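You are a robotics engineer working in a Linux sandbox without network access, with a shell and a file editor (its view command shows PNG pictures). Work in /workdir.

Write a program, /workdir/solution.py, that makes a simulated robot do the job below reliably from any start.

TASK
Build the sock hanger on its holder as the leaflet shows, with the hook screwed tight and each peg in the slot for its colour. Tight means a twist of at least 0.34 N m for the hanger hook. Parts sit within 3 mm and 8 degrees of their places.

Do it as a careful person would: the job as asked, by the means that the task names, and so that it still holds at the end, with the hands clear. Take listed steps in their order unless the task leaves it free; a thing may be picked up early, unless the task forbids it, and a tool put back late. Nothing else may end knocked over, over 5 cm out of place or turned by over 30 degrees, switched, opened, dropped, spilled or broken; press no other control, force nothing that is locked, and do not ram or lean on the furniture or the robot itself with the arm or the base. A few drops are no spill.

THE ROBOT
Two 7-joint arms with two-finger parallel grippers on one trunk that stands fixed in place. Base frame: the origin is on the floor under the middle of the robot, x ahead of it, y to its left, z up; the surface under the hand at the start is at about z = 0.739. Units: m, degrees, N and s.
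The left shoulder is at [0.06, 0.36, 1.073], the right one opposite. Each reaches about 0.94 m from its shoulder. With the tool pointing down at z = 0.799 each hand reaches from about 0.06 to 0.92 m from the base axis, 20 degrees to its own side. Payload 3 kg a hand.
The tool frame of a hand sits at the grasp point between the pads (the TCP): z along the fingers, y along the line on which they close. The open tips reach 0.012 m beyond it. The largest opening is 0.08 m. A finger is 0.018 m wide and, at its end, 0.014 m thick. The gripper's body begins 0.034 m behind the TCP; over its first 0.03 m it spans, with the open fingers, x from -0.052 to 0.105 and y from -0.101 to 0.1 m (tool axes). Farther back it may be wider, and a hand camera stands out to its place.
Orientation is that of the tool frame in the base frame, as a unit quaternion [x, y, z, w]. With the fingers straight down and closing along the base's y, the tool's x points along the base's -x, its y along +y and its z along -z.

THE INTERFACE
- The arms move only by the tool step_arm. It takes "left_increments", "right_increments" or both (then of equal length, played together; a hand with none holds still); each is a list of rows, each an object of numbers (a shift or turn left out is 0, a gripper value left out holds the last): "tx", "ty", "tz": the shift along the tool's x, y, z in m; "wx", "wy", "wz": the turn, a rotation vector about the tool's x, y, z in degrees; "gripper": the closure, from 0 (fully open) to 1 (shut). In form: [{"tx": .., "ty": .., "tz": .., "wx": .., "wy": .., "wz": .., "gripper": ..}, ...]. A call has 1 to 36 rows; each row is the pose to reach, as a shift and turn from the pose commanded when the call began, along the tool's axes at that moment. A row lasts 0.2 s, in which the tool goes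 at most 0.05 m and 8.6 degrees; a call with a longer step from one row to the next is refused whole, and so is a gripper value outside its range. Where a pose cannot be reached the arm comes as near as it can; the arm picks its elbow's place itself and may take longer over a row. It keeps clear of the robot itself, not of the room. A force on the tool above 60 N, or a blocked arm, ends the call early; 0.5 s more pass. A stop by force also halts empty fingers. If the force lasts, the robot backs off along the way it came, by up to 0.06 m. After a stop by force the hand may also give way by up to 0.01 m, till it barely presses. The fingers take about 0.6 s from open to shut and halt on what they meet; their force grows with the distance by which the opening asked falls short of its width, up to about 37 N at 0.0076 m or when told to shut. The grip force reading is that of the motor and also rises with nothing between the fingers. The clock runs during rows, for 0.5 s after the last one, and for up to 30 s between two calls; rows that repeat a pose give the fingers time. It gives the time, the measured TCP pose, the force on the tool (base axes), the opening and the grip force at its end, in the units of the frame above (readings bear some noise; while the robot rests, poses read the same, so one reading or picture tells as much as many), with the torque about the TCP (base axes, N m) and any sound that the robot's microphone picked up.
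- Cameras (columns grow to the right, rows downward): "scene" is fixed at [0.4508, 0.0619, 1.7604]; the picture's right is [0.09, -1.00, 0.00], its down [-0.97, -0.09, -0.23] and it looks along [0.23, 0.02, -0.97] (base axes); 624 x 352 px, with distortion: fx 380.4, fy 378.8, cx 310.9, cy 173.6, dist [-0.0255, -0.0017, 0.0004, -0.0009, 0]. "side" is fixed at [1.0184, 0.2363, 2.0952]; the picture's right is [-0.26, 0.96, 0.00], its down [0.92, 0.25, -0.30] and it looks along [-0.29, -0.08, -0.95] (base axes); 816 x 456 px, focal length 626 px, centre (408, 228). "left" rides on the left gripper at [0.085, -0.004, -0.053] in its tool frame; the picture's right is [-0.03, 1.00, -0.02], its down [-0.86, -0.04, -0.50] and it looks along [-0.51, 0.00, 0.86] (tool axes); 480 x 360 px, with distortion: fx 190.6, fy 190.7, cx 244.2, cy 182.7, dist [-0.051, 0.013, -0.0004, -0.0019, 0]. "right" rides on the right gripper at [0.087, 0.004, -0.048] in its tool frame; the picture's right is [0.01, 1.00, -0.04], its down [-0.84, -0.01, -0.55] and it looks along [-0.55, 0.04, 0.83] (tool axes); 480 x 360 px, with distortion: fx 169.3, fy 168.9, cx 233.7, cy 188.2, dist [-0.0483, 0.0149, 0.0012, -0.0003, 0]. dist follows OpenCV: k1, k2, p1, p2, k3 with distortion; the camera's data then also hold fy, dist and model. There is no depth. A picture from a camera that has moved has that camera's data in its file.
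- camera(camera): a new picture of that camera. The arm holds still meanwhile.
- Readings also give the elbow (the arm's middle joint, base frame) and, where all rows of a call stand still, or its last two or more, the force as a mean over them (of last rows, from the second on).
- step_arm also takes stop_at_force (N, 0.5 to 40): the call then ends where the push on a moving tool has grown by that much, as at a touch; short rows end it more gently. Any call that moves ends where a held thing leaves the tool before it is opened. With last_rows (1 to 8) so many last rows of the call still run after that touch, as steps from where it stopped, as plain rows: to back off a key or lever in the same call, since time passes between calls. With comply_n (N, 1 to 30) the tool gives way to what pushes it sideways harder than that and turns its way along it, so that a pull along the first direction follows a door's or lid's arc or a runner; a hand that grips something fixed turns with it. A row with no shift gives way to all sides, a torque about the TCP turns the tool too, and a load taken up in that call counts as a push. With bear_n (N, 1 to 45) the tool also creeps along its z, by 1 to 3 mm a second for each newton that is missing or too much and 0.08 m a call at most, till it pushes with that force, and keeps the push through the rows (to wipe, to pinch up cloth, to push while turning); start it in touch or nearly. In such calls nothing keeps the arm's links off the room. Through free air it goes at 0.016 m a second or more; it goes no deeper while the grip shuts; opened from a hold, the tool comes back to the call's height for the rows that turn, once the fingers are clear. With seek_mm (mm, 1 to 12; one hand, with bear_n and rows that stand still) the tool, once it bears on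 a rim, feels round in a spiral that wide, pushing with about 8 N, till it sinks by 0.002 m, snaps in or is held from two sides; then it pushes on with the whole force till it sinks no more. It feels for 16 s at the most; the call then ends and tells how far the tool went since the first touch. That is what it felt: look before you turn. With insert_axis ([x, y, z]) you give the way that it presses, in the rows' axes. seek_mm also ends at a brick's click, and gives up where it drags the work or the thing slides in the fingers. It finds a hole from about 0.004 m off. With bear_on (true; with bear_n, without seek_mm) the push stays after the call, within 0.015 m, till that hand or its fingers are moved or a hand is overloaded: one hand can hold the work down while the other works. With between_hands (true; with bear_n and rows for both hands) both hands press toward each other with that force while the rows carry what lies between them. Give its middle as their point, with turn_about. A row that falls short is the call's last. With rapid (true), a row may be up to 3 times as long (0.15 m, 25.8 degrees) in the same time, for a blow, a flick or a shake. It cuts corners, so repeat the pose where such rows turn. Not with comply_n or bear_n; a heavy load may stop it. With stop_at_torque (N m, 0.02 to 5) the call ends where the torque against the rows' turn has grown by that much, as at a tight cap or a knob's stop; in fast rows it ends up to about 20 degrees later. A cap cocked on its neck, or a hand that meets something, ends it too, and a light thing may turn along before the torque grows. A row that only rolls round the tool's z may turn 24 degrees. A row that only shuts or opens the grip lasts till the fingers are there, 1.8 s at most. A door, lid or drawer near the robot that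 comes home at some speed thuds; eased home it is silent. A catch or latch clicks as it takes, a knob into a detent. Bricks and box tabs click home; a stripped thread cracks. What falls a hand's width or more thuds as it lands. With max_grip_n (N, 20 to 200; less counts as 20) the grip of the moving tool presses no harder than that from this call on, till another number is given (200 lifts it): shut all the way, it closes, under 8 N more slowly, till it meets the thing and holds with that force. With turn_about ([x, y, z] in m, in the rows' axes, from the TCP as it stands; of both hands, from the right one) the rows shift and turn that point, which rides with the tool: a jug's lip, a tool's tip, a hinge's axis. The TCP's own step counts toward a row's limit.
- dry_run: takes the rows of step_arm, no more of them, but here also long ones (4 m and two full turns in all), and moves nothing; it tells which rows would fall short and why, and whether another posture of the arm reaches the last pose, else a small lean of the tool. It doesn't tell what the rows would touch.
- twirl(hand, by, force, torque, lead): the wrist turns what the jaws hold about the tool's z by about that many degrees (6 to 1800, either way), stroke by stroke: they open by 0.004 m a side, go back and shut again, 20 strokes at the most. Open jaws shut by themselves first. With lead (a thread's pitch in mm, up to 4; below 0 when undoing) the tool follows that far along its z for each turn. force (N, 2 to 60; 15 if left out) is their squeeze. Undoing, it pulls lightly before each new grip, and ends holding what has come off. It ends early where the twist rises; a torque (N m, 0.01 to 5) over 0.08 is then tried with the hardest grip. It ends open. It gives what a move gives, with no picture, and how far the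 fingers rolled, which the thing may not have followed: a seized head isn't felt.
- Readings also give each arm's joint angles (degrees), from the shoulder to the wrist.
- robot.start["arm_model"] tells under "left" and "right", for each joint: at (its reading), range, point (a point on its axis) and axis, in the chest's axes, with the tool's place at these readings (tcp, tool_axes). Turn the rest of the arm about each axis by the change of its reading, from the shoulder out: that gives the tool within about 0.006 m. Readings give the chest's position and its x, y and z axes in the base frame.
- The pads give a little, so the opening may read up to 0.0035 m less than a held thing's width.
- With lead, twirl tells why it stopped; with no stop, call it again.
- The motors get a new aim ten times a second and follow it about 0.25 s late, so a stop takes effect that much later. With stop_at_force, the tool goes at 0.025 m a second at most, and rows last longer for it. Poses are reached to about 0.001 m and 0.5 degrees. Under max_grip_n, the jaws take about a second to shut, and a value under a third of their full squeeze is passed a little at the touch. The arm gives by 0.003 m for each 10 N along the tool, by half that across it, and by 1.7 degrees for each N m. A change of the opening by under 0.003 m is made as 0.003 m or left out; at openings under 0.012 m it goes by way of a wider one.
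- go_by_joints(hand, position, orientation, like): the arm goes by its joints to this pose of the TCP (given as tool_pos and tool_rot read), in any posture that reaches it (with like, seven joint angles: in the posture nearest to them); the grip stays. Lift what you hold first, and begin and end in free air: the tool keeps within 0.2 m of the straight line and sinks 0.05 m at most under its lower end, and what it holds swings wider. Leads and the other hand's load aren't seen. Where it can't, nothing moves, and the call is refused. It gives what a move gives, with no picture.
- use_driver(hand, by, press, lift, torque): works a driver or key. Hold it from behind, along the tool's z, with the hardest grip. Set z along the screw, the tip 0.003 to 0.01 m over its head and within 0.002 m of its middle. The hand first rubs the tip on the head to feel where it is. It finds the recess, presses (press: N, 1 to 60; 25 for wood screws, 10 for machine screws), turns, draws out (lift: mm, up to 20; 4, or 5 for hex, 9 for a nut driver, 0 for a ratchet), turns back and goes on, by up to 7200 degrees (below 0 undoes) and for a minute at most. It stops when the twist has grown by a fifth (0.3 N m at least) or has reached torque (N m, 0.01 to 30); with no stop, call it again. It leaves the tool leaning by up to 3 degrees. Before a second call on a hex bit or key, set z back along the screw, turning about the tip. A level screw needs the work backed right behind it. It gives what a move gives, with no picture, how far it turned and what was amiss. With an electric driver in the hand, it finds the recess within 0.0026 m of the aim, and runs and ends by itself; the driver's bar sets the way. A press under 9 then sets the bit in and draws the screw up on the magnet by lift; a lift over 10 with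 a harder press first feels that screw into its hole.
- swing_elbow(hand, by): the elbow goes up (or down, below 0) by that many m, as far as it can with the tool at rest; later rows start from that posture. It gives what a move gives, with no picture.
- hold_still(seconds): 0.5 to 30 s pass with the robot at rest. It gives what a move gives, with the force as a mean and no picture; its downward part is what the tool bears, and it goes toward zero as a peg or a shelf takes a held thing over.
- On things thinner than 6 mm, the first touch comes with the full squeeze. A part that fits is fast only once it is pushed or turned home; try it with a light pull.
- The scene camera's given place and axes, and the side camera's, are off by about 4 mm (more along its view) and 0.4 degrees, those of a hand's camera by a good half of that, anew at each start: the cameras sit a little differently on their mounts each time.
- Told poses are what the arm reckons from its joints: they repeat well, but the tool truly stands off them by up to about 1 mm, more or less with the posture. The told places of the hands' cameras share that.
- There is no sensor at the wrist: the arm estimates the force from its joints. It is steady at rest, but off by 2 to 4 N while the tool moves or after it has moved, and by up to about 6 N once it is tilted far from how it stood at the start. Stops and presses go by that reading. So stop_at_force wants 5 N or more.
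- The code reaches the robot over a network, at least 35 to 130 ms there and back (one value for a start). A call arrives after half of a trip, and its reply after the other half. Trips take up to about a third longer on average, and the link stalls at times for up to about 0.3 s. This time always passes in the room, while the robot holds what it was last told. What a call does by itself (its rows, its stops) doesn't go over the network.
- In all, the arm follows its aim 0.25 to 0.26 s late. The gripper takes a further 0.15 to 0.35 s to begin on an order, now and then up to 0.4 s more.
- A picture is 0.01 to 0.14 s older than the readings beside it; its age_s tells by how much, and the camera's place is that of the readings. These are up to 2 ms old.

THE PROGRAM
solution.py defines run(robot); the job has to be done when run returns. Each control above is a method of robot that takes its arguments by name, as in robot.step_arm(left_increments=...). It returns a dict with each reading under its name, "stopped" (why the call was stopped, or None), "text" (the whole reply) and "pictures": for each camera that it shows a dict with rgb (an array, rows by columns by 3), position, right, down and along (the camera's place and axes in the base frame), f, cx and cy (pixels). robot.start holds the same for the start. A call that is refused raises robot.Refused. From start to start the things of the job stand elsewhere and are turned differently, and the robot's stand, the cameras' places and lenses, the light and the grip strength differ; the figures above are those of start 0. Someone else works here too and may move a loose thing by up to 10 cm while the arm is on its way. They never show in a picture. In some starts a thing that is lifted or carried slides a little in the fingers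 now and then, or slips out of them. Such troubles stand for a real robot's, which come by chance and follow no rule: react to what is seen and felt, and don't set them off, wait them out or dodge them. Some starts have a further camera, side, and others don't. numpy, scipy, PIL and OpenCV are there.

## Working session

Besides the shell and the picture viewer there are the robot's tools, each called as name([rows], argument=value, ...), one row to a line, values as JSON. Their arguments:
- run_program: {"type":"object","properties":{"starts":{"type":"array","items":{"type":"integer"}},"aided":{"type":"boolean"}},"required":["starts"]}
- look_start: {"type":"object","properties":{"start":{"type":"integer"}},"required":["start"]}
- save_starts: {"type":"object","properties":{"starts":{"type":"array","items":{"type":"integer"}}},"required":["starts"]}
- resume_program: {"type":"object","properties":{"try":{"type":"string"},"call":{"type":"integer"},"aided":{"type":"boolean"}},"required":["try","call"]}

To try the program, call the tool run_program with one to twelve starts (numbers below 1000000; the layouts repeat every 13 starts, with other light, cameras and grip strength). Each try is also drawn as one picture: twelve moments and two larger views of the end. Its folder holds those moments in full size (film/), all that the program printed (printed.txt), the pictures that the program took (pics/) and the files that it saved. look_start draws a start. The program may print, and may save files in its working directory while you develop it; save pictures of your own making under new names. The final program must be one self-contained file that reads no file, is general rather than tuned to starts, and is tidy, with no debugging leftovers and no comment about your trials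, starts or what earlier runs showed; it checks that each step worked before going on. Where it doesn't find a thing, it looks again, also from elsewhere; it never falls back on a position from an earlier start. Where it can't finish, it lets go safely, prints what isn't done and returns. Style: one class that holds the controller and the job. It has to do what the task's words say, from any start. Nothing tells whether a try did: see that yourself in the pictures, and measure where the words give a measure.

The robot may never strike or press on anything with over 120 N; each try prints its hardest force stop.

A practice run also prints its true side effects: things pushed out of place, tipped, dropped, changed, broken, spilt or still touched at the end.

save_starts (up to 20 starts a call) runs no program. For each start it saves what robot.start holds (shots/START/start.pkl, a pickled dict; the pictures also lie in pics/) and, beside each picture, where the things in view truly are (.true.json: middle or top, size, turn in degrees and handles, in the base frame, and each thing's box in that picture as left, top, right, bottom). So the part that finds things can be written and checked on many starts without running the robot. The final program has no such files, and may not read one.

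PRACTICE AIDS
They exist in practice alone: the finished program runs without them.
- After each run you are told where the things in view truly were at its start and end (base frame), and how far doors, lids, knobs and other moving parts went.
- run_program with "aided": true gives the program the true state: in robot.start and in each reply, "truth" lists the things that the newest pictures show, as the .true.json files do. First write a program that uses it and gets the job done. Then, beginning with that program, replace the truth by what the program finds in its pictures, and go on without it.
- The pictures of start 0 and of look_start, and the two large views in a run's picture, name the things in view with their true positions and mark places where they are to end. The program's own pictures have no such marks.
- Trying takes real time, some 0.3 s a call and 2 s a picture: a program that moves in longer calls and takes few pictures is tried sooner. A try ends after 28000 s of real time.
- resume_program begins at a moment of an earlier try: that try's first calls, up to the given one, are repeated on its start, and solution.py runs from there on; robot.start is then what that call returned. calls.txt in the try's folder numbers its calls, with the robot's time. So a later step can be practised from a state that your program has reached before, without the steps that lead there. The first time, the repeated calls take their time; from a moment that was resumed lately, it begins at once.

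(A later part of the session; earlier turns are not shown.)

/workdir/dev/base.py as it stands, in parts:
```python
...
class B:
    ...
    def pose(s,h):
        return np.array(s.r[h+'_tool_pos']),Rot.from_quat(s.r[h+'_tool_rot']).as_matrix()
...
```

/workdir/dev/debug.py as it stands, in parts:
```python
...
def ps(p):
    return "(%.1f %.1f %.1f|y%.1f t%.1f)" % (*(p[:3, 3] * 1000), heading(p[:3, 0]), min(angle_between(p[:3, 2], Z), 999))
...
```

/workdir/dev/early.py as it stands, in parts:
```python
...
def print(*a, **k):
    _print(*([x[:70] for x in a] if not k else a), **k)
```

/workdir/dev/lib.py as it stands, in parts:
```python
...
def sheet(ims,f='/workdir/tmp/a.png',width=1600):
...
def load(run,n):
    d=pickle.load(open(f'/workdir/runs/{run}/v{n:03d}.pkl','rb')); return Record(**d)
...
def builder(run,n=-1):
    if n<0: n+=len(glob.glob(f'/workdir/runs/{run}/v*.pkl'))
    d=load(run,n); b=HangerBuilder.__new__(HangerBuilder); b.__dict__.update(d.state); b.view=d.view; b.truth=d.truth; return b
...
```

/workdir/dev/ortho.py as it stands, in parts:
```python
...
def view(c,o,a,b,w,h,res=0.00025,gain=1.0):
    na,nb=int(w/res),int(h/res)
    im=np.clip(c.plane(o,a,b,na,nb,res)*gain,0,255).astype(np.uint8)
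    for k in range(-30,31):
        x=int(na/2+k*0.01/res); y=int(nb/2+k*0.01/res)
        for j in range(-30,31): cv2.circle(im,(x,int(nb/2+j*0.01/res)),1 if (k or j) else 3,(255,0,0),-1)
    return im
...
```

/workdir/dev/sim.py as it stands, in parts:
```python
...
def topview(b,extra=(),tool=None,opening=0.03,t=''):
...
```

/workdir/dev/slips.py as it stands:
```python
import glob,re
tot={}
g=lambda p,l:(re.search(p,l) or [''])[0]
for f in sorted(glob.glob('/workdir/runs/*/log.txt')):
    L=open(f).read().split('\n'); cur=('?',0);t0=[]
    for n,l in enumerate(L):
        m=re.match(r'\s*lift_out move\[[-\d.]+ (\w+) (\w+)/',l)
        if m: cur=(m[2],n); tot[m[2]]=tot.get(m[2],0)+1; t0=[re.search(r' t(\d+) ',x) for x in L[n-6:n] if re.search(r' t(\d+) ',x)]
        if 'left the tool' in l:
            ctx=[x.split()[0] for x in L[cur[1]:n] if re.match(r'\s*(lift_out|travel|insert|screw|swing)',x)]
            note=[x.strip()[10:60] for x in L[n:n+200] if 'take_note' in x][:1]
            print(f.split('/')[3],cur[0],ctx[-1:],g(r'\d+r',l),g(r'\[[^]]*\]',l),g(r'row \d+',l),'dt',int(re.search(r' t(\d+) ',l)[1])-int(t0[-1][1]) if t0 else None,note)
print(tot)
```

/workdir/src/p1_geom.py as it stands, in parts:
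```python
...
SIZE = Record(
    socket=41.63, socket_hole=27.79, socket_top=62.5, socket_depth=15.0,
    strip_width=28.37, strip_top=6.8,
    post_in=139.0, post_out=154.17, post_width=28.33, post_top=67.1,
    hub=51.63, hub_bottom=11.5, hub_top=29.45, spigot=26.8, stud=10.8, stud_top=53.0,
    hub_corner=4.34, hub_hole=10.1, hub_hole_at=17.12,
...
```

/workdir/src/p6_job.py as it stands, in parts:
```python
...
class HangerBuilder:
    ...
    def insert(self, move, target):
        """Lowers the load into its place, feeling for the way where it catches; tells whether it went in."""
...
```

run_program(starts=[90,91,92,93,94,95,96,97,98,99,100,101], aided=true)

```text
start 90: the program ran to its end; ended at 1262 s after 730 calls; force stops 0; side effects: none; picture: runs/038_start90/film.png
truly, at the start (base frame, m): hanger hub middle [0.783, -0.118, 0.763], turned 97.0 degrees; hanger arm middle [0.596, 0.189, 0.747], turned -89.0 degrees; hanger arm middle [0.901, 0.245, 0.747], turned 146.0 degrees; hanger arm middle [0.883, 0.369, 0.747], turned -156.0 degrees; hanger arm middle [0.672, -0.065, 0.747], turned 121.0 degrees; hanger peg middle [0.813, -0.317, 0.785], turned 96.0 degrees; hanger peg middle [0.679, -0.313, 0.785], turned 93.0 degrees; hanger peg middle [0.854, -0.222, 0.785], turned 98.0 degrees; hanger peg middle [0.806, -0.226, 0.785], turned 96.0 degrees; hanger peg middle [0.676, -0.268, 0.785], turned 92.0 degrees; hanger peg middle [0.681, -0.359, 0.785], turned 93.0 degrees; hanger peg middle [0.86, -0.313, 0.785], turned 94.0 degrees; hanger peg middle [0.726, -0.311, 0.785], turned -83.0 degrees; hanger peg middle [0.729, -0.356, 0.785], turned 93.0 degrees; hanger peg middle [0.857, -0.268, 0.785], turned 94.0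 degrees; hanger peg middle [0.81, -0.271, 0.785], turned -86.0 degrees
truly, at the end (base frame, m): hanger hub middle [0.762, -0.01, 0.816], turned 137.0 degrees; hanger arm middle [0.823, -0.068, 0.817], turned -44.0 degrees; hanger arm middle [0.819, 0.053, 0.817], turned 48.0 degrees; hanger arm middle [0.707, -0.074, 0.817], turned -130.0 degrees; hanger arm middle [0.697, 0.045, 0.817], turned 141.0 degrees; hanger peg middle [0.722, -0.056, 0.798], turned -129.0 degrees; hanger peg middle [0.804, 0.036, 0.798], turned 48.0 degrees; hanger peg middle [0.806, -0.052, 0.798], turned 140.0 degrees; hanger peg middle [0.716, 0.03, 0.798], turned 139.0 degrees; hanger peg middle [0.826, 0.061, 0.798], turned 46.0 degrees; hanger peg middle [0.69, 0.051, 0.798], turned -39.0 degrees; hanger peg middle [0.831, -0.075, 0.798], turned 140.0 degrees; hanger peg middle [0.79, -0.143, 0.743], turned 117.0 degrees; hanger peg middle [0.729, -0.356, 0.785], turned 93.0 degrees; hanger peg middle [0.857, -0.268, 0.785], turned 94.0 degrees; hanger peg middle [0.81, -0.271, 0.785], turned -86.0 degrees
The hanger isn't finished: no blue peg can be brought to its seat. Parts not in place: blue peg of arm 3, red peg of arm 1, red peg of arm 2, red peg of arm 3, red peg of arm 4.

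start 91: the program ran to its end; ended at 1370 s after 886 calls; force stops 0; side effects: none; picture: runs/038_start91/film.png
truly, at the start (base frame, m): hanger hub middle [0.749, 0.234, 0.765], turned -135.0 degrees; hanger arm middle [0.534, 0.34, 0.75], turned -63.0 degrees; hanger arm middle [0.686, 0.351, 0.75], turned -71.0 degrees; hanger arm middle [0.811, 0.422, 0.75], turned -56.0 degrees; hanger arm middle [0.625, 0.178, 0.75], turned 76.0 degrees; hanger peg middle [0.604, -0.134, 0.786], turned 95.0 degrees; hanger peg middle [0.652, -0.173, 0.786], turned 95.0 degrees; hanger peg middle [0.814, -0.14, 0.786], turned 97.0 degrees; hanger peg middle [0.645, -0.087, 0.786], turned -86.0 degrees; hanger peg middle [0.853, -0.091, 0.786], turned 97.0 degrees; hanger peg middle [0.6, -0.091, 0.786], turned 95.0 degrees; hanger peg middle [0.803, -0.054, 0.786], turned 97.0 degrees; hanger peg middle [0.859, -0.134, 0.786], turned 97.0 degrees; hanger peg middle [0.649, -0.13, 0.786], turned 95.0 degrees; hanger peg middle [0.848, -0.048, 0.786], turned -79.0 degrees; hanger peg middle [0.608, -0.177, 0.786], turned 92.0 degrees
truly, at the end (base frame, m): hanger hub middle [0.704, 0.101, 0.815], turned 140.0 degrees; hanger arm middle [0.652, 0.04, 0.817], turned -131.0 degrees; hanger arm middle [0.643, 0.153, 0.817], turned 139.0 degrees; hanger arm middle [0.766, 0.049, 0.817], turned -40.0 degrees; hanger arm middle [0.757, 0.162, 0.817], turned 50.0 degrees; hanger peg middle [0.742, 0.145, 0.798], turned -131.0 degrees; hanger peg middle [0.667, 0.057, 0.798], turned -127.0 degrees; hanger peg middle [0.66, 0.138, 0.798], turned 139.0 degrees; hanger peg middle [0.749, 0.063, 0.798], turned -38.0 degrees; hanger peg middle [0.773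, 0.043, 0.798], turned 140.0 degrees; hanger peg middle [0.763, 0.169, 0.798], turned 50.0 degrees; hanger peg middle [0.636, 0.159, 0.798], turned 143.0 degrees; hanger peg middle [0.646, 0.033, 0.798], turned 50.0 degrees; hanger peg middle [0.612, 0.18, 0.798], turned 142.0 degrees; hanger peg middle [0.797, 0.022, 0.798], turned -37.0 degrees; hanger peg middle [0.783, 0.194, 0.798], turned 49.0 degrees

start 92: the program ran to its end; ended at 1255 s after 765 calls; force stops 0; side effects: none; picture: runs/038_start92/film.png
truly, at the start (base frame, m): hanger hub middle [0.57, 0.006, 0.759], turned -115.0 degrees; hanger arm middle [0.604, 0.226, 0.744], turned 10.0 degrees; hanger arm middle [0.73, 0.341, 0.744], turned -104.0 degrees; hanger arm middle [0.593, 0.365, 0.744], turned 54.0 degrees; hanger arm middle [0.758, 0.108, 0.744], turned -86.0 degrees; hanger peg middle [0.629, -0.137, 0.781], turned 108.0 degrees; hanger peg middle [0.702, -0.208, 0.781], turned 108.0 degrees; hanger peg middle [0.784, -0.134, 0.781], turned 104.0 degrees; hanger peg middle [0.657, -0.223, 0.781], turned 108.0 degrees; hanger peg middle [0.806, -0.221, 0.781], turned 104.0 degrees; hanger peg middle [0.643, -0.18, 0.781], turned 108.0 degrees; hanger peg middle [0.84, -0.166, 0.781], turned 104.0 degrees; hanger peg middle [0.795, -0.178, 0.781], turned 104.0 degrees; hanger peg middle [0.688, -0.165, 0.781], turned 108.0 degrees; hanger peg middle [0.83, -0.123, 0.781], turned 104.0 degrees; hanger peg middle [0.674, -0.123, 0.781], turned 108.0 degrees
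truly, at the end (base frame, m): hanger hub middle [0.713, 0.038, 0.812], turned -130.0 degrees; hanger arm middle [0.768, 0.102, 0.814], turned 49.0 degrees; hanger arm middle [0.776, -0.017, 0.814], turned -41.0 degrees; hanger arm middle [0.649, 0.093, 0.814], turned 139.0 degrees; hanger arm middle [0.658, -0.026, 0.814], turned -131.0 degrees; hanger peg middle [0.752, 0.084, 0.794], turned -131.0 degrees; hanger peg middle [0.667, 0.078, 0.794], turned -42.0 degrees; hanger peg middle [0.759, -0.002, 0.794], turned 140.0 degrees; hanger peg middle [0.673, -0.008, 0.794], turned -131.0 degrees; hanger peg middle [0.651, -0.033, 0.794], turned 49.0 degrees; hanger peg middle [0.774, 0.11, 0.794], turned 50.0 degrees; hanger peg middle [0.784, -0.023, 0.794], turned 139.0 degrees; hanger peg middle [0.642, 0.099, 0.794], turned -41.0 degrees; hanger peg middle [0.617, 0.121, 0.794], turned 139.0 degrees; hanger peg middle [0.63, -0.058, 0.794], turned 50.0 degrees; hanger peg middle [0.796, 0.135, 0.794], turned 51.0 degrees

start 93: the program ran to its end; ended at 1363 s after 866 calls; force stops 0; side effects: none; picture: runs/038_start93/film.png
truly, at the start (base frame, m): hanger hub middle [0.924, 0.542, 0.763], turned 104.0 degrees; hanger arm middle [0.65, 0.357, 0.748], turned 82.0 degrees; hanger arm middle [0.772, 0.506, 0.748], turned -87.0 degrees; hanger arm middle [0.576, 0.253, 0.748], turned -40.0 degrees; hanger arm middle [0.702, 0.337, 0.748], turned 81.0 degrees; hanger peg middle [0.588, -0.095, 0.784], turned 95.0 degrees; hanger peg middle [0.637, -0.135, 0.784], turned 95.0 degrees; hanger peg middle [0.751, -0.102, 0.784], turned 57.0 degrees; hanger peg middle [0.634, -0.091, 0.784], turned 95.0 degrees; hanger peg middle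 [0.813, -0.09, 0.784], turned 57.0 degrees; hanger peg middle [0.592, -0.139, 0.784], turned 93.0 degrees; hanger peg middle [0.789, -0.126, 0.784], turned -123.0 degrees; hanger peg middle [0.765, -0.163, 0.784], turned 57.0 degrees; hanger peg middle [0.641, -0.178, 0.784], turned 95.0 degrees; hanger peg middle [0.727, -0.138, 0.784], turned 57.0 degrees; hanger peg middle [0.596, -0.182, 0.784], turned 95.0 degrees
truly, at the end (base frame, m): hanger hub middle [0.725, 0.164, 0.814], turned -40.0 degrees; hanger arm middle [0.776, 0.226, 0.815], turned 50.0 degrees; hanger arm middle [0.673, 0.101, 0.815], turned -130.0 degrees; hanger arm middle [0.787, 0.111, 0.815], turned -40.0 degrees; hanger arm middle [0.664, 0.217, 0.815], turned 139.0 degrees; hanger peg middle [0.762, 0.209, 0.796], turned -130.0 degrees; hanger peg middle [0.687, 0.119, 0.796], turned 50.0 degrees; hanger peg middle [0.681, 0.202, 0.796], turned 139.0 degrees; hanger peg middle [0.77, 0.126, 0.796], turned 140.0 degrees; hanger peg middle [0.657, 0.223, 0.796], turned 139.0 degrees; hanger peg middle [0.794, 0.105, 0.796], turned -42.0 degrees; hanger peg middle [0.667, 0.094, 0.796], turned -130.0 degrees; hanger peg middle [0.783, 0.233, 0.796], turned 50.0 degrees; hanger peg middle [0.633, 0.244, 0.796], turned 136.0 degrees; hanger peg middle [0.819, 0.084, 0.796], turned 141.0 degrees; hanger peg middle [0.803, 0.258, 0.796], turned 47.0 degrees

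start 94: the program ran to its end; ended at 1361 s after 835 calls; force stops 0; side effects: none; picture: runs/038_start94/film.png
truly, at the start (base frame, m): hanger hub middle [0.835, 0.515, 0.758], turned -158.0 degrees; hanger arm middle [0.884, 0.25, 0.742], turned -165.0 degrees; hanger arm middle [0.635, 0.142, 0.742], turned 175.0 degrees; hanger arm middle [0.669, 0.292, 0.742], turned 12.0 degrees; hanger arm middle [0.784, 0.345, 0.742], turned -76.0 degrees; hanger peg middle [0.603, -0.166, 0.78], turned 74.0 degrees; hanger peg middle [0.624, -0.265, 0.78], turned 74.0 degrees; hanger peg middle [0.804, -0.192, 0.78], turned 59.0 degrees; hanger peg middle [0.636, -0.222, 0.78], turned 74.0 degrees; hanger peg middle [0.781, -0.23, 0.78], turned -119.0 degrees; hanger peg middle [0.59, -0.209, 0.78], turned 74.0 degrees; hanger peg middle [0.828, -0.153, 0.78], turned 59.0 degrees; hanger peg middle [0.821, -0.255, 0.78], turned 59.0 degrees; hanger peg middle [0.648, -0.179, 0.78], turned 74.0 degrees; hanger peg middle [0.868, -0.178, 0.78], turned 59.0 degrees; hanger peg middle [0.578, -0.253, 0.78], turned 74.0 degrees
truly, at the end (base frame, m): hanger hub middle [0.72, 0.073, 0.811], turned 133.0 degrees; hanger arm middle [0.662, 0.134, 0.812], turned 134.0 degrees; hanger arm middle [0.782, 0.131, 0.812], turned 43.0 degrees; hanger arm middle [0.659, 0.015, 0.812], turned -136.0 degrees; hanger arm middle [0.779, 0.012, 0.812], turned -46.0 degrees; hanger peg middle [0.765, 0.115, 0.793], turned -137.0 degrees; hanger peg middle [0.679, 0.117, 0.793], turned 134.0 degrees; hanger peg middle [0.762, 0.029, 0.793], turned 134.0 degrees; hanger peg middle [0.676, 0.031, 0.793], turned -136.0 degrees; hanger peg middle [0.786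, 0.005, 0.793], turned -44.0 degrees; hanger peg middle [0.789, 0.137, 0.793], turned 43.0 degrees; hanger peg middle [0.656, 0.141, 0.793], turned 134.0 degrees; hanger peg middle [0.652, 0.008, 0.792], turned 43.0 degrees; hanger peg middle [0.814, 0.16, 0.793], turned 43.0 degrees; hanger peg middle [0.633, 0.166, 0.793], turned 134.0 degrees; hanger peg middle [0.809, -0.02, 0.793], turned 134.0 degrees

start 95: the program ran to its end; ended at 1303 s after 864 calls; force stops 0; side effects: none; picture: runs/038_start95/film.png
truly, at the start (base frame, m): hanger hub middle [0.623, 0.379, 0.761], turned 153.0 degrees; hanger arm middle [0.55, 0.267, 0.746], turned 84.0 degrees; hanger arm middle [0.728, 0.228, 0.746], turned -125.0 degrees; hanger arm middle [0.766, 0.1, 0.746], turned -83.0 degrees; hanger arm middle [0.819, 0.314, 0.746], turned -85.0 degrees; hanger peg middle [0.662, -0.227, 0.782], turned 78.0 degrees; hanger peg middle [0.688, -0.323, 0.782], turned -105.0 degrees; hanger peg middle [0.811, -0.234, 0.782], turned 75.0 degrees; hanger peg middle [0.707, -0.237, 0.782], turned -99.0 degrees; hanger peg middle [0.822, -0.192, 0.782], turned 75.0 degrees; hanger peg middle [0.653, -0.27, 0.782], turned 78.0 degrees; hanger peg middle [0.834, -0.149, 0.782], turned 75.0 degrees; hanger peg middle [0.866, -0.204, 0.782], turned 75.0 degrees; hanger peg middle [0.697, -0.28, 0.782], turned 78.0 degrees; hanger peg middle [0.878, -0.161, 0.782], turned 75.0 degrees; hanger peg middle [0.643, -0.313, 0.782], turned 78.0 degrees
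truly, at the end (base frame, m): hanger hub middle [0.731, 0.031, 0.813], turned 49.0 degrees; hanger arm middle [0.785, 0.094, 0.814], turned 49.0 degrees; hanger arm middle [0.679, -0.032, 0.814], turned -129.0 degrees; hanger arm middle [0.793, -0.022, 0.814], turned -40.0 degrees; hanger arm middle [0.668, 0.084, 0.814], turned 140.0 degrees; hanger peg middle [0.77, 0.076, 0.795], turned 50.0 degrees; hanger peg middle [0.693, -0.014, 0.795], turned 48.0 degrees; hanger peg middle [0.686, 0.069, 0.795], turned -40.0 degrees; hanger peg middle [0.776, -0.007, 0.795], turned -37.0 degrees; hanger peg middle [0.801, -0.028, 0.795], turned -37.0 degrees; hanger peg middle [0.661, 0.09, 0.795], turned -43.0 degrees; hanger peg middle [0.673, -0.039, 0.795], turned 50.0 degrees; hanger peg middle [0.791, 0.101, 0.795], turned 50.0 degrees; hanger peg middle [0.652, -0.065, 0.795], turned 50.0 degrees; hanger peg middle [0.825, -0.049, 0.795], turned 139.0 degrees; hanger peg middle [0.813, 0.127, 0.796], turned 51.0 degrees

start 96: the program ran to its end; ended at 1271 s after 819 calls; force stops 0; side effects: none; picture: runs/038_start96/film.png
truly, at the start (base frame, m): hanger hub middle [0.625, 0.166, 0.772], turned -43.0 degrees; hanger arm middle [0.65, 0.345, 0.758], turned 62.0 degrees; hanger arm middle [0.822, 0.326, 0.758], turned -178.0 degrees; hanger arm middle [0.742, 0.128, 0.758], turned -79.0 degrees; hanger arm middle [0.788, 0.279, 0.758], turned 0.0 degrees; hanger peg middle [0.656, -0.166, 0.793], turned -95.0 degrees; hanger peg middle [0.693, -0.255, 0.793], turned 85.0 degrees; hanger peg middle [0.824, -0.264, 0.793], turned 99.0 degrees; hanger peg middle [0.701, -0.17, 0.793], turned 87.0 degrees; hanger peg middle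 [0.787, -0.313, 0.793], turned 99.0 degrees; hanger peg middle [0.652, -0.208, 0.793], turned 85.0 degrees; hanger peg middle [0.781, -0.271, 0.793], turned 99.0 degrees; hanger peg middle [0.831, -0.306, 0.793], turned -80.0 degrees; hanger peg middle [0.697, -0.213, 0.793], turned 85.0 degrees; hanger peg middle [0.774, -0.229, 0.793], turned 99.0 degrees; hanger peg middle [0.648, -0.251, 0.793], turned 85.0 degrees
truly, at the end (base frame, m): hanger hub middle [0.741, 0.002, 0.822], turned -136.0 degrees; hanger arm middle [0.799, 0.056, 0.824], turned 44.0 degrees; hanger arm middle [0.687, 0.059, 0.824], turned 133.0 degrees; hanger arm middle [0.796, -0.056, 0.824], turned -46.0 degrees; hanger arm middle [0.684, -0.053, 0.824], turned -137.0 degrees; hanger peg middle [0.783, 0.041, 0.805], turned 44.0 degrees; hanger peg middle [0.7, -0.038, 0.805], turned 43.0 degrees; hanger peg middle [0.702, 0.043, 0.805], turned 133.0 degrees; hanger peg middle [0.781, -0.04, 0.805], turned -43.0 degrees; hanger peg middle [0.677, -0.059, 0.805], turned 44.0 degrees; hanger peg middle [0.805, 0.062, 0.806], turned 43.0 degrees; hanger peg middle [0.68, 0.066, 0.805], turned -47.0 degrees; hanger peg middle [0.803, -0.062, 0.805], turned -46.0 degrees; hanger peg middle [0.654, -0.081, 0.805], turned 43.0 degrees; hanger peg middle [0.659, 0.089, 0.805], turned -47.0 degrees; hanger peg middle [0.828, 0.084, 0.805], turned 43.0 degrees

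start 97: the program ran to its end; ended at 1382 s after 895 calls; force stops 0; side effects: none; picture: runs/038_start97/film.png
truly, at the start (base frame, m): hanger hub middle [0.789, 0.07, 0.761], turned -96.0 degrees; hanger arm middle [0.563, 0.302, 0.746], turned 97.0 degrees; hanger arm middle [0.849, 0.297, 0.746], turned 70.0 degrees; hanger arm middle [0.678, 0.07, 0.746], turned -134.0 degrees; hanger arm middle [0.726, 0.225, 0.746], turned -76.0 degrees; hanger peg middle [0.587, -0.16, 0.783], turned 91.0 degrees; hanger peg middle [0.635, -0.204, 0.783], turned 91.0 degrees; hanger peg middle [0.811, -0.263, 0.783], turned 131.0 degrees; hanger peg middle [0.588, -0.205, 0.783], turned 91.0 degrees; hanger peg middle [0.782, -0.229, 0.783], turned 131.0 degrees; hanger peg middle [0.587, -0.115, 0.783], turned 91.0 degrees; hanger peg middle [0.752, -0.195, 0.783], turned 131.0 degrees; hanger peg middle [0.847, -0.233, 0.783], turned 131.0 degrees; hanger peg middle [0.634, -0.159, 0.783], turned 91.0 degrees; hanger peg middle [0.788, -0.164, 0.783], turned 131.0 degrees; hanger peg middle [0.634, -0.114, 0.783], turned 91.0 degrees
truly, at the end (base frame, m): hanger hub middle [0.719, 0.065, 0.814], turned 46.0 degrees; hanger arm middle [0.778, 0.125, 0.815], turned 46.0 degrees; hanger arm middle [0.659, 0.124, 0.815], turned 136.0 degrees; hanger arm middle [0.661, 0.004, 0.815], turned -134.0 degrees; hanger arm middle [0.78, 0.006, 0.815], turned -44.0 degrees; hanger peg middle [0.762, 0.108, 0.796], turned -134.0 degrees; hanger peg middle [0.676, 0.107, 0.796], turned 136.0 degrees; hanger peg middle [0.677, 0.021, 0.796], turned -133.0 degrees; hanger peg middle [0.763, 0.023, 0.796], turned 137.0 degrees; hanger peg middle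 [0.654, -0.003, 0.796], turned 46.0 degrees; hanger peg middle [0.785, 0.132, 0.796], turned 46.0 degrees; hanger peg middle [0.652, 0.13, 0.796], turned -42.0 degrees; hanger peg middle [0.787, 0.0, 0.796], turned 136.0 degrees; hanger peg middle [0.628, 0.154, 0.796], turned 136.0 degrees; hanger peg middle [0.631, -0.027, 0.796], turned 46.0 degrees; hanger peg middle [0.808, 0.156, 0.796], turned 45.0 degrees

start 98: the program ran to its end; ended at 1225 s after 738 calls; force stops 0; side effects: none; picture: runs/038_start98/film.png
truly, at the start (base frame, m): hanger hub middle [0.537, 0.441, 0.758], turned -81.0 degrees; hanger arm middle [0.792, 0.353, 0.744], turned -4.0 degrees; hanger arm middle [0.716, 0.425, 0.744], turned 21.0 degrees; hanger arm middle [0.641, 0.146, 0.744], turned 40.0 degrees; hanger arm middle [0.871, 0.477, 0.744], turned -28.0 degrees; hanger peg middle [0.616, -0.078, 0.779], turned 108.0 degrees; hanger peg middle [0.643, -0.16, 0.779], turned 108.0 degrees; hanger peg middle [0.773, -0.113, 0.779], turned 92.0 degrees; hanger peg middle [0.672, -0.105, 0.779], turned 108.0 degrees; hanger peg middle [0.776, -0.156, 0.779], turned 94.0 degrees; hanger peg middle [0.629, -0.119, 0.779], turned 108.0 degrees; hanger peg middle [0.818, -0.11, 0.779], turned -87.0 degrees; hanger peg middle [0.77, -0.07, 0.779], turned 95.0 degrees; hanger peg middle [0.686, -0.146, 0.779], turned 108.0 degrees; hanger peg middle [0.815, -0.067, 0.779], turned -88.0 degrees; hanger peg middle [0.659, -0.064, 0.779], turned 108.0 degrees
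truly, at the end (base frame, m): hanger hub middle [0.741, 0.116, 0.809], turned -128.0 degrees; hanger arm middle [0.791, 0.179, 0.81], turned 52.0 degrees; hanger arm middle [0.691, 0.053, 0.81], turned -129.0 degrees; hanger arm middle [0.678, 0.166, 0.81], turned 141.0 degrees; hanger arm middle [0.805, 0.066, 0.81], turned -38.0 degrees; hanger peg middle [0.705, 0.071, 0.792], turned 52.0 degrees; hanger peg middle [0.787, 0.08, 0.792], turned 143.0 degrees; hanger peg middle [0.696, 0.152, 0.792], turned 140.0 degrees; hanger peg middle [0.777, 0.161, 0.792], turned -128.0 degrees; hanger peg middle [0.685, 0.046, 0.792], turned 51.0 degrees; hanger peg middle [0.797, 0.186, 0.792], turned 52.0 degrees; hanger peg middle [0.671, 0.172, 0.792], turned -41.0 degrees; hanger peg middle [0.812, 0.06, 0.792], turned 143.0 degrees; hanger peg middle [0.837, 0.04, 0.792], turned 141.0 degrees; hanger peg middle [0.646, 0.192, 0.792], turned -41.0 degrees; hanger peg middle [0.817, 0.211, 0.792], turned 51.0 degrees

start 99: the program ran to its end; ended at 1251 s after 794 calls; force stops 0; side effects: none; picture: runs/038_start99/film.png
truly, at the start (base frame, m): hanger hub middle [0.654, 0.255, 0.775], turned -6.0 degrees; hanger arm middle [0.545, 0.13, 0.76], turned 96.0 degrees; hanger arm middle [0.575, 0.397, 0.76], turned -35.0 degrees; hanger arm middle [0.844, 0.493, 0.76], turned -129.0 degrees; hanger arm middle [0.819, 0.221, 0.76], turned -140.0 degrees; hanger peg middle [0.651, -0.129, 0.796], turned 105.0 degrees; hanger peg middle [0.695, -0.118, 0.796], turned 105.0 degrees; hanger peg middle [0.789, -0.058, 0.796], turned 89.0 degrees; hanger peg middle [0.673, -0.034, 0.796], turned 105.0 degrees; hanger peg middle [0.788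, -0.102, 0.796], turned 89.0 degrees; hanger peg middle [0.684, -0.076, 0.796], turned 105.0 degrees; hanger peg middle [0.834, -0.016, 0.796], turned 89.0 degrees; hanger peg middle [0.833, -0.102, 0.796], turned 89.0 degrees; hanger peg middle [0.64, -0.087, 0.796], turned -73.0 degrees; hanger peg middle [0.789, -0.015, 0.796], turned 89.0 degrees; hanger peg middle [0.629, -0.046, 0.796], turned 105.0 degrees
truly, at the end (base frame, m): hanger hub middle [0.701, 0.162, 0.826], turned -128.0 degrees; hanger arm middle [0.638, 0.212, 0.827], turned 142.0 degrees; hanger arm middle [0.764, 0.112, 0.827], turned -38.0 degrees; hanger arm middle [0.651, 0.099, 0.827], turned -129.0 degrees; hanger arm middle [0.752, 0.225, 0.827], turned 51.0 degrees; hanger peg middle [0.747, 0.125, 0.808], turned 142.0 degrees; hanger peg middle [0.738, 0.207, 0.808], turned 51.0 degrees; hanger peg middle [0.665, 0.117, 0.808], turned 48.0 degrees; hanger peg middle [0.656, 0.198, 0.808], turned -38.0 degrees; hanger peg middle [0.645, 0.091, 0.808], turned 51.0 degrees; hanger peg middle [0.772, 0.106, 0.808], turned -38.0 degrees; hanger peg middle [0.758, 0.232, 0.808], turned 51.0 degrees; hanger peg middle [0.63, 0.218, 0.808], turned 142.0 degrees; hanger peg middle [0.625, 0.066, 0.808], turned -127.0 degrees; hanger peg middle [0.797, 0.086, 0.808], turned 144.0 degrees; hanger peg middle [0.778, 0.257, 0.808], turned 51.0 degrees

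start 100: the program ran to its end; ended at 1418 s after 914 calls; force stops 0; side effects: none; picture: runs/038_start100/film.png
truly, at the start (base frame, m): hanger hub middle [0.9, 0.151, 0.756], turned 5.0 degrees; hanger arm middle [0.772, 0.18, 0.742], turned -43.0 degrees; hanger arm middle [0.605, -0.141, 0.742], turned 42.0 degrees; hanger arm middle [0.859, -0.046, 0.742], turned -89.0 degrees; hanger arm middle [0.752, -0.178, 0.742], turned 65.0 degrees; hanger peg middle [0.563, -0.265, 0.777], turned 94.0 degrees; hanger peg middle [0.613, -0.348, 0.777], turned -85.0 degrees; hanger peg middle [0.803, -0.385, 0.777], turned 80.0 degrees; hanger peg middle [0.608, -0.262, 0.777], turned 93.0 degrees; hanger peg middle [0.81, -0.343, 0.777], turned -102.0 degrees; hanger peg middle [0.566, -0.308, 0.777], turned 94.0 degrees; hanger peg middle [0.862, -0.309, 0.777], turned 80.0 degrees; hanger peg middle [0.854, -0.351, 0.777], turned 80.0 degrees; hanger peg middle [0.61, -0.305, 0.777], turned 94.0 degrees; hanger peg middle [0.847, -0.393, 0.777], turned 80.0 degrees; hanger peg middle [0.569, -0.351, 0.777], turned 94.0 degrees
truly, at the end (base frame, m): hanger hub middle [0.701, -0.099, 0.806], turned 39.0 degrees; hanger arm middle [0.639, -0.149, 0.808], turned -141.0 degrees; hanger arm middle [0.651, -0.037, 0.808], turned 129.0 degrees; hanger arm middle [0.764, -0.048, 0.808], turned 39.0 degrees; hanger arm middle [0.752, -0.161, 0.808], turned -51.0 degrees; hanger peg middle [0.665, -0.054, 0.789], turned 129.0 degrees; hanger peg middle [0.746, -0.062, 0.789], turned -140.0 degrees; hanger peg middle [0.738, -0.144, 0.791], turned -53.0 degrees; hanger peg middle [0.656, -0.135, 0.789], turned 38.0 degrees; hanger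 peg middle [0.758, -0.168, 0.789], turned -54.0 degrees; hanger peg middle [0.632, -0.155, 0.789], turned 41.0 degrees; hanger peg middle [0.771, -0.043, 0.789], turned 38.0 degrees; hanger peg middle [0.645, -0.03, 0.789], turned 130.0 degrees; hanger peg middle [0.625, -0.005, 0.789], turned -51.0 degrees; hanger peg middle [0.795, -0.023, 0.789], turned 40.0 degrees; hanger peg middle [0.607, -0.175, 0.789], turned 38.0 degrees

start 101: the program ran to its end; ended at 1713 s after 974 calls; force stops 0; side effects: none; picture: runs/038_start101/film.png
truly, at the start (base frame, m): hanger hub middle [0.759, 0.237, 0.773], turned 10.0 degrees; hanger arm middle [0.634, 0.24, 0.758], turned 73.0 degrees; hanger arm middle [0.918, 0.14, 0.758], turned 96.0 degrees; hanger arm middle [0.622, 0.109, 0.758], turned 176.0 degrees; hanger arm middle [0.834, 0.042, 0.758], turned -32.0 degrees; hanger peg middle [0.624, -0.279, 0.794], turned -97.0 degrees; hanger peg middle [0.621, -0.323, 0.794], turned 86.0 degrees; hanger peg middle [0.766, -0.317, 0.794], turned 60.0 degrees; hanger peg middle [0.67, -0.282, 0.794], turned 86.0 degrees; hanger peg middle [0.788, -0.279, 0.794], turned 60.0 degrees; hanger peg middle [0.664, -0.37, 0.794], turned 86.0 degrees; hanger peg middle [0.81, -0.241, 0.794], turned 60.0 degrees; hanger peg middle [0.85, -0.264, 0.794], turned 60.0 degrees; hanger peg middle [0.667, -0.326, 0.794], turned 86.0 degrees; hanger peg middle [0.806, -0.34, 0.794], turned 60.0 degrees; hanger peg middle [0.618, -0.367, 0.794], turned 89.0 degrees
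truly, at the end (base frame, m): hanger hub middle [0.733, -0.034, 0.825], turned 41.0 degrees; hanger arm middle [0.795, 0.021, 0.826], turned 41.0 degrees; hanger arm middle [0.679, 0.029, 0.826], turned 131.0 degrees; hanger arm middle [0.787, -0.096, 0.826], turned -49.0 degrees; hanger arm middle [0.671, -0.088, 0.826], turned -139.0 degrees; hanger peg middle [0.778, 0.006, 0.807], turned -139.0 degrees; hanger peg middle [0.694, 0.011, 0.807], turned -49.0 degrees; hanger peg middle [0.688, -0.073, 0.807], turned -139.0 degrees; hanger peg middle [0.772, -0.078, 0.807], turned -48.0 degrees; hanger peg middle [0.673, 0.036, 0.807], turned -50.0 degrees; hanger peg middle [0.794, -0.103, 0.807], turned 131.0 degrees; hanger peg middle [0.664, -0.094, 0.807], turned 41.0 degrees; hanger peg middle [0.802, 0.027, 0.807], turned 41.0 degrees; hanger peg middle [0.827, 0.049, 0.807], turned -139.0 degrees; hanger peg middle [0.639, -0.116, 0.807], turned 42.0 degrees; hanger peg middle [0.815, -0.128, 0.807], turned 133.0 degrees
```

```bash
cd /workdir; dev/st runs/038_*; cat tmp/room.txt
```

```text
start100 arR34> S@14 arR42> S@20 huL7 arR4 arR6 arR1 arL1 hoL15t96> hoR2 peR3 peR3 SLIP !del:1021 S@56 peR3 peR2 peR2 peR5 peR4 peR1 push peR0 push peR3 peR1 peR0 push peR0 swin swin swin swin swin
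start101 arL34> S@14 arL45> S@20 huL1 arR6 arR3 SLIP !tra:404 !del:405 S@33 arL0 arL0 arL29t90> arR21t90> arL8t90 hoL14t94> hoR0 peL6 peR3 peR2 peR2 SLIP !tra:1298 !del:1299 S@70 peR57t86> S@77 peR16t86> peR2 peR7 push peR1 peR1 peR0 peR7 peR2 peR1 peR0 swin swin swin swin swin
_start90 huR33> S@14 huR1 arL18> arL5 arL7 arL5 feel arL5 hoL18t94> hoL4 peR10 push push peR8 peR2 peR2 peL11 peR6 push peR1 peR0 SLIP !tra:1451 !del:1452 S@73 S@79 S@84 S@89 S@94
_start91 huL2 !con:104 !con:119 S@16 huL1 arL6 arL1 arL1 feel arL0 hoL13t94> hoL0 peR4 peL4 peL3 peL3 peR10 push peR6 peR5 push peL0 peR8 push peR3 peL0 push peL0 swin swin swin swin
_start92 huL0 arL7 arL1 arL0 hoL50t94> S@27 arL5 hoL16t107> hoL0 peR4 peR4 peL3 peR3 peR5 peL2 peR1 peR0 peR4 peR4 peL1 peR0 swin swin swin swin
_start93 huL41> S@14 huL0 arL3 arL1 arL0 arL0 hoL17t95> hoL0 !con:530 !con:547 S@40 hoL0 peR5 peL3 peL2 peL2 peR7> peR7> peL2 peL0 peR0 peL0 peL6 peL2 peL0 peR0 swin swin swin swin
_start94 huL2 arL1 arL1 arL6 arL1 hoL26t94> hoL12t94> !con:448 !con:463 S@34 hoL15t93> hoL0 peR5 peR3 peR2 peL2 peR5 peR4 peL1 peR0 peR4 peL3 peL3 peR2 swin swin swin swin
_start95 arL12> huL0 feel !ins:187 arL2 arL1 arL0 arL0 hoL13t94> hoL0 peL8 peR5 peR4 peR3 peR10 push peR5 peR3 peR1 push peL12 peR8 push peR3 peR0 swin swin swin
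_start96 huR1 !con:101 arL4 arL4 arL2 arL1 hoL19t94> hoL1 !con:465 !con:482 S@36 hoL1 peL6 peR4 peR3 peR2 peL7 peR4 peR1 peR0 peL8 push peR4 peR1 peR0 swin swin swin swin
_start97 arL11> huL3 arL3 arL1 !del:285 put_ arL2 arL1 arL0 SLIP !del:445 S@30 arL0 hoL14t94> hoL0 peR3 peL3 peL3 peR2 peR5 peR1 push peR1 peL1 peR4 peL0 peR0 peL0 swin swin swin
_start98 hoL55t94> S@14 huL0 arL2 !con:249 !con:266 S@26 arL2 arL0 arL0 arL0 hoL16t107> hoL0 peR6 peL4 peL3 peL2 peL7 peR6 peR1 peL0 peL5 peR4 peR2 peL0 swin swin swin
_start99 huL3 arL3 arL3 arL2 arL0 hoL21t94> hoL0 peR3 peL3 peL3 peL2 peL9 peR8 !con:1133 push peL2 peR0 peR6 peL4 peL0 peR0 push swin swin
0 4 (722.1 -41.1 749.6|y-97.3 t90.0) arL6> arL~68> arL22> arL9 arL0 [14]
1 2 (739.1 66.3 733.4|y142.7 t0.0) arL6> arR17 arL1 arL0 hoL~50> arL0 [14]
2 4 (714.7 16.1 749.0|y-97.7 t90.0) arR~74> arR~70> arR~70> arR~70> arR~70> arR~70> arR~70> arR~70> arR~70> arR~70> arR~70> arR~70> arR~70> arR~70> arR~70> arR~70> arR~70> arR~70> arR~70> arR~70> LOOP [82]
3 4 (705.9 22.2 732.0|y140.8 t0.0) arL6> arR~35> arL1 arR0 [11]
4 3 (694.4 -16.6 734.4|y-41.7 t0.0) arL6> arR5 arL2 arL1 [13]
5 3 (694.0 46.9 747.0|y-125.1 t0.0) arL7 arL0 [3]
6 2 (686.1 -1.3 734.7|y143.1 t0.0) arR6> arR8 arL4 arL0 arR0 [15]
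7 4 (631.0 102.7 732.4|y15.8 t0.0) arL5 [3]
8 3 (754.9 219.1 749.6|y86.9 t0.0) arL6> arL5 arL3 arL0 [9]
9 2 (817.2 -157.8 741.0|y-84.0 t90.0) arR~44> arL1 arR1 arR39> arR22> arR7 [18]
10 4 (686.2 -17.7 745.8|y48.9 t0.0) arL6> arR~38> arL0 arR0 [10]
11 1 (697.7 -8.0 740.4|y6.5 t0.0) arR~34> arR10 arR1 arL1 arR0 [10]
12 3 (791.6 -124.2 736.4|y150.1 t0.0) arR15> arL15> arL5 arR5 [4]
13 4 (738.5 -60.6 739.2|y-61.1 t0.0) arL6> arL6> arR~52> arL1 arL0 arR0 [15]
14 1 (638.7 91.9 733.4|y52.0 t0.0) arR6 arL0 arL4 hoL~50> arL0 [11]
15 4 (625.4 118.1 749.0|y52.6 t90.0) arL6> arL1 arL33> arL22> arL8 [12]
16 3 (782.2 135.9 732.0|y7.8 t0.0) arL6> arL3 arL1 arL0 [8]
17 3 (654.2 65.2 734.4|y-122.9 t0.0) arL4 arL0 [1]
18 4 (690.8 0.4 747.0|y135.0 t0.0) arR~63> arR2 [3]
19 3 (739.2 24.6 734.7|y-136.8 t0.0) arR6> arL10 arR4 arL0 [9]
20 4 (655.9 190.6 732.4|y48.3 t0.0) arL~46> hoL~62> arL1 [15]
21 2 (650.7 215.1 749.6|y-100.9 t0.0) arL~36> arL3 arL0 arL0 [9]
22 4 (644.2 11.5 730.8|y39.5 t0.0) arR18 [2]
23 1 (729.7 -172.8 745.8|y-52.8 t0.0) arR5 arL~45> arR5 arR3 arL1 [14]
24 2 (897.1 -238.2 740.4|y119.7 t0.0) arL1 arR~44> arR3 arR0 [7]
25 3 (730.0 -146.1 736.4|y69.5 t0.0) arR6> arR5 arR17> arL4 arR5 [13]
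26 4 (678.4 4.9 739.2|y-34.4 t0.0) arL6> arR~41> arL1 arR0 [9]
27 1 (702.1 -2.6 733.4|y-36.0 t0.0) arR~45> arL1 arL0 arR0 hoL~50> arL5 [13]
28 3 (736.8 30.2 738.6|y-142.9 t0.0) arL~34> arL0 arL0 [4]
29 4 (668.5 -26.1 732.0|y-132.7 t0.0) arL6> arR1 arL0 [6]
30 1 (755.4 -68.1 757.0|y-12.5 t180.0) arL0 arL0 arL1 FAIL [26]
31 3 (776.9 26.3 747.0|y127.2 t0.0) arR10> arL6> arL~36> arR2 arL2 arL0 arL0 [16]
32 4 (680.7 246.8 745.5|y16.8 t90.0) arL37> arL29> arL16> arL1 [5]
33 4 (701.1 209.5 732.4|y-56.7 t0.0) arL~40> arL0 [12]
34 1 (730.2 200.3 749.6|y-42.9 t0.0) arL~35> arL3 arL0 arL0 arL2 [11]
35 1 (770.5 -54.6 730.8|y0.3 t0.0) arR10> arR~42> arR~46> arL1 arL1 arR0 arR0 [38]
36 2 (685.5 -112.5 745.8|y-86.0 t0.0) arR7 arL~45> arR3 arL0 [8]
37 1 (688.8 -115.2 740.4|y-30.0 t0.0) arR13 arR10 arR2 arL1 [6]
38 1 (782.6 -72.6 736.4|y47.5 t0.0) arR11 arL7 arL5 arL4 [8]
39 4 (825.7 143.2 739.2|y42.6 t0.0) arL~42> arL0 [3]
```

```bash
cd /workdir; python dev/slips.py 2>&1 | tail -40 | cut -c1-170; dev/ln 038_start90 1432 1456 170; cd dev; cat > ../tmp/t.py <<'EOF'
import sys; sys.path.insert(0,'/workdir/dev')
from sim import *
b=builder('038_start90',80)
print([ps(p.pose) for p in b.parts if p.kind=='peg' and p.pose[2,2]<.9], b.table, b.scale)
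print({k:v for k,v in vars(SIZE).items()})
sheet([cv2.resize(topview(b),None,fx=2,fy=2)]+[load('038_start90',n).view.rgb[::-1,::-1] for n in (76,77,78)],width=1500)
EOF
rm -f ../tmp/a.png; OMP_NUM_THREADS=1 python ../tmp/t.py
```

```text
020_start7 hub ['travel'] 15r [740.8 115.4 831.7] row 15 dt 7 ['hub/teal(630.5 80.5 770.9|y157.2 t132.3) view30']
023_start20 ? ['travel'] 1r [903.1 171.3 762. ] row 1 dt None ['hook/teal(709.5 558.4 758.8|y-18.8 t107.5) view28']
023_start20 peg ['lift_out'] 8r [ 642.6 -158.3  878.4] row 6 dt 2 ['peg/yellow(641.6 -158.9 809.7|y19.5 t0.0) view61']
023_start23 arm ['travel'] 20r [706.8 124.1 886.6] row 12 dt 4 ['arm/white(717.9 138.8 748.4|y-75.6 t0.0) view44']
023_start24 peg ['travel'] 12r [ 770.9 -292.7  947.7] row 7 dt 84 ['peg/blue(694.2 -295.6 749.5|y3.3 t85.3) view77']
025_start24 arm ['travel'] 20r [588.3  79.8 789.4] row 1 dt 2 ['arm/white(588.8 47.2 739.2|y-89.8 t0.0) view30']
026_start24 arm ['travel'] 16r [670.6 -78.  859.1] row 4 dt 3 []
028_start24 peg ['lift_out'] 8r [ 814.  -384.4  887.1] row 6 dt 1 ['peg/yellow(815.0 -383.9 817.4|y81.1 t0.0) view59']
029_start12 hook ['travel'] 3r [691.4 238.9 833.4] row 3 dt 116 []
030_start12 arm ['travel'] 20r [594.5 224.9 893.7] row 4 dt 3 ['arm/white(611.1 230.3 758.4|y-65.5 t179.2) view27']
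030_start2 arm ['lift_out'] 3r [547.9 277.2 786.5] row 3 dt 2 ['arm/white(571.1 257.7 739.1|y-39.1 t0.0) view29']
032_start63 peg ['travel'] 20r [ 783.8 -209.6  951.8] row 12 dt 5 ['peg/blue(844.4 -246.8 750.5|y45.8 t85.5) view73']
033_start72 arm ['lift_out'] 3r [757.2 355.1 777.2] row 3 dt 1 ['arm/white(793.5 354.7 742.2|y-0.5 t89.5) view38']
034_start78 arm ['travel'] 20r [671.3 287.  887.2] row 11 dt 4 ['arm/white(704.1 297.5 761.0|y-58.0 t179.0) view29']
034_start87 peg ['lift_out'] 8r [ 564.6 -266.   901.2] row 8 dt 2 ['peg/yellow(563.0 -265.3 805.7|y-94.3 t0.0) view66']
034_start89 arm ['travel'] 11r [837.9 -76.7 802.5] row 1 dt 2 ['arm/white(870.3 -63.9 740.4|y15.0 t0.0) view24']
036_start85 arm ['travel'] 15r [777.2 240.  881.6] row 9 dt 4 ['arm/white(792.1 281.2 743.5|y41.7 t90.7) view32']
036_start85 arm ['travel'] 20r [830.1 290.5 860.5] row 3 dt 2 ['arm/white(814.0 259.3 755.3|y40.4 t179.4) view46']
038_start100 peg ['lift_out'] 8r [ 563.1 -265.2  887.6] row 7 dt 1 ['peg/yellow(563.3 -265.7 806.9|y162.4 t0.0) view61']
038_start101 arm ['travel'] 14r [703.3  91.6 899.6] row 8 dt 3 ['arm/white(694.2 175.2 756.6|y62.7 t89.6) view38']
038_start101 peg ['travel'] 13r [ 658.8 -143.6  959.9] row 7 dt 4 ['peg/yellow(645.9 -167.1 755.5|y134.1 t85.7) view75']
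038_start90 peg ['travel'] 10r [700.7 -86.7 950. ] row 8 dt 5 ['peg/blue(817.8 -128.6 745.8|y-62.9 t86.0) view78']
038_start97 arm ['lift_out'] 3r [564.7 281.2 782.1] row 3 dt 1 ['arm/white(561.8 297.7 734.7|y98.4 t0.0) view35']
{'hub': 185, 'arm': 652, 'hook': 242, 'peg': 1200}
 #644 r 1r g80 [ 727.1 -311.3 890.5] F [1.7, 1.1, -0.8] Tz -0.08 w80.0/0 t1060 
 PIC 73 right
 refit rack 0.96 n217 /1 d [ 0. 0.4 -0. ] [-0. -0. -0.] (702.4 -312.1 735.9|y93.1 t0.0) 
 #646 r 1r g28 [ 726.9 -311.3 890.6] F [1.6, 1.1, -0.8] Tz -0.09 w28.5/0 t1062 
 #647 r 1r [ 726.5 -310.9 871.1] F [0.4, 0.6, -2.7] Tz 0.0 w28.5/0 t1063 
 #648 r 9r {'saf': 9} [ 725.9 -310.8 831.1] F [1.5, 1.2, -0.1] Tz -0.07 w28.5/0 t1065 
 #649 r 1r g0 [ 725.8 -310.8 831. ] F [1.2, 1.3, 0.0] Tz -0.1 w17.9/65 t1066 
 #650 r 8r [ 725.8 -310.3 916.6] F [-0.4, 0.9, -2.2] Tz -0.24 w18.3/65 t1069 
 travel right (700.0 -80.5 926.5|y-130.1 t180.0)
 #651 r 10r [700.7 -86.7 950. ] F [0.2, 0.9, -1.7] Tz -0.12 w0.0/45 t1071 STOP stopped in row 8 (right hand): the held thing left the tool; the commanded pose is now the 
 =travel False 
 =deliver False 
 #652 r 1r g0 [700.4 -86.2 949.9] F [-0.2, 2.9, -2.1] Tz -0.14 w0.0/45 t1072 
 #653 r 1r g28 [700.5 -86.2 949.9] F [-0.2, 2.9, -2.0] Tz -0.13 w28.1/0 t1073 
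 #654 r 4r [700.6 -86.3 994.3] F [0.9, 0.4, -2.0] Tz -0.35 w28.1/0 t1074 
[] 0.7359278322332892 1.0377563166977524
{'socket': 41.63, 'socket_hole': 27.79, 'socket_top': 62.5, 'socket_depth': 15.0, 'strip_width': 28.37, 'strip_top': 6.8, 'post_in': 139.0, 'post_out': 154.17, 'post_width': 28.33, 'post_top': 67.1, 'hub': 51.63, 'hub_bottom': 11.5, 'hub_top': 29.45, 'spigot': 26.8, 'stud': 10.8, 'stud_top': 53.0, 'hub_corner': 4.34, 'hub_hole': 10.1, 'hub_hole_at': 17.12, 'arm_length': 140.94, 'arm_width': 21.07, 'arm_bottom': 13.4, 'arm_top': 22.55, 'foot': 11.5, 'tenon': 9.64, 'tenon_at': -64.73, 'arm_seat': 17.15, 'slot_length': 16.67, 'slot_width': 10.81, 'slot_first': -22.82, 'slot_pitch': 32.37, 'rack_length': 148.7, 'rack_width': 91.7, 'rack_top': 78.5, 'rack_board': 7.0, 'rack_pitch': 43.75, 'rack_row': 45.8, 'head': 19.3, 'head_height': 10.6, 'neck': 10.0, 'neck_width': 15.2, 'neck_thickness': 9.6, 'legs': 15.5, 'legs_width': 13.3, 'legs_thickness': 8.4, 'jaws': 56.0, 'jaws_width': 9.0, 'peg_length': 72.0, 'peg_tip': 6.2, 'flange': 50.8, 'flange_top': 4.4, 'boss': 28.9, 'boss_top': 21.5, 'wire': 7.2, 'ring': 18.75, 'ring_at': 54.5, 'ring_from': -33.7, 'stem_top': 29.4, 'sheet_width': 405.0, 'sheet_height': 330.0, 'sheet_lean': 30.0}
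```

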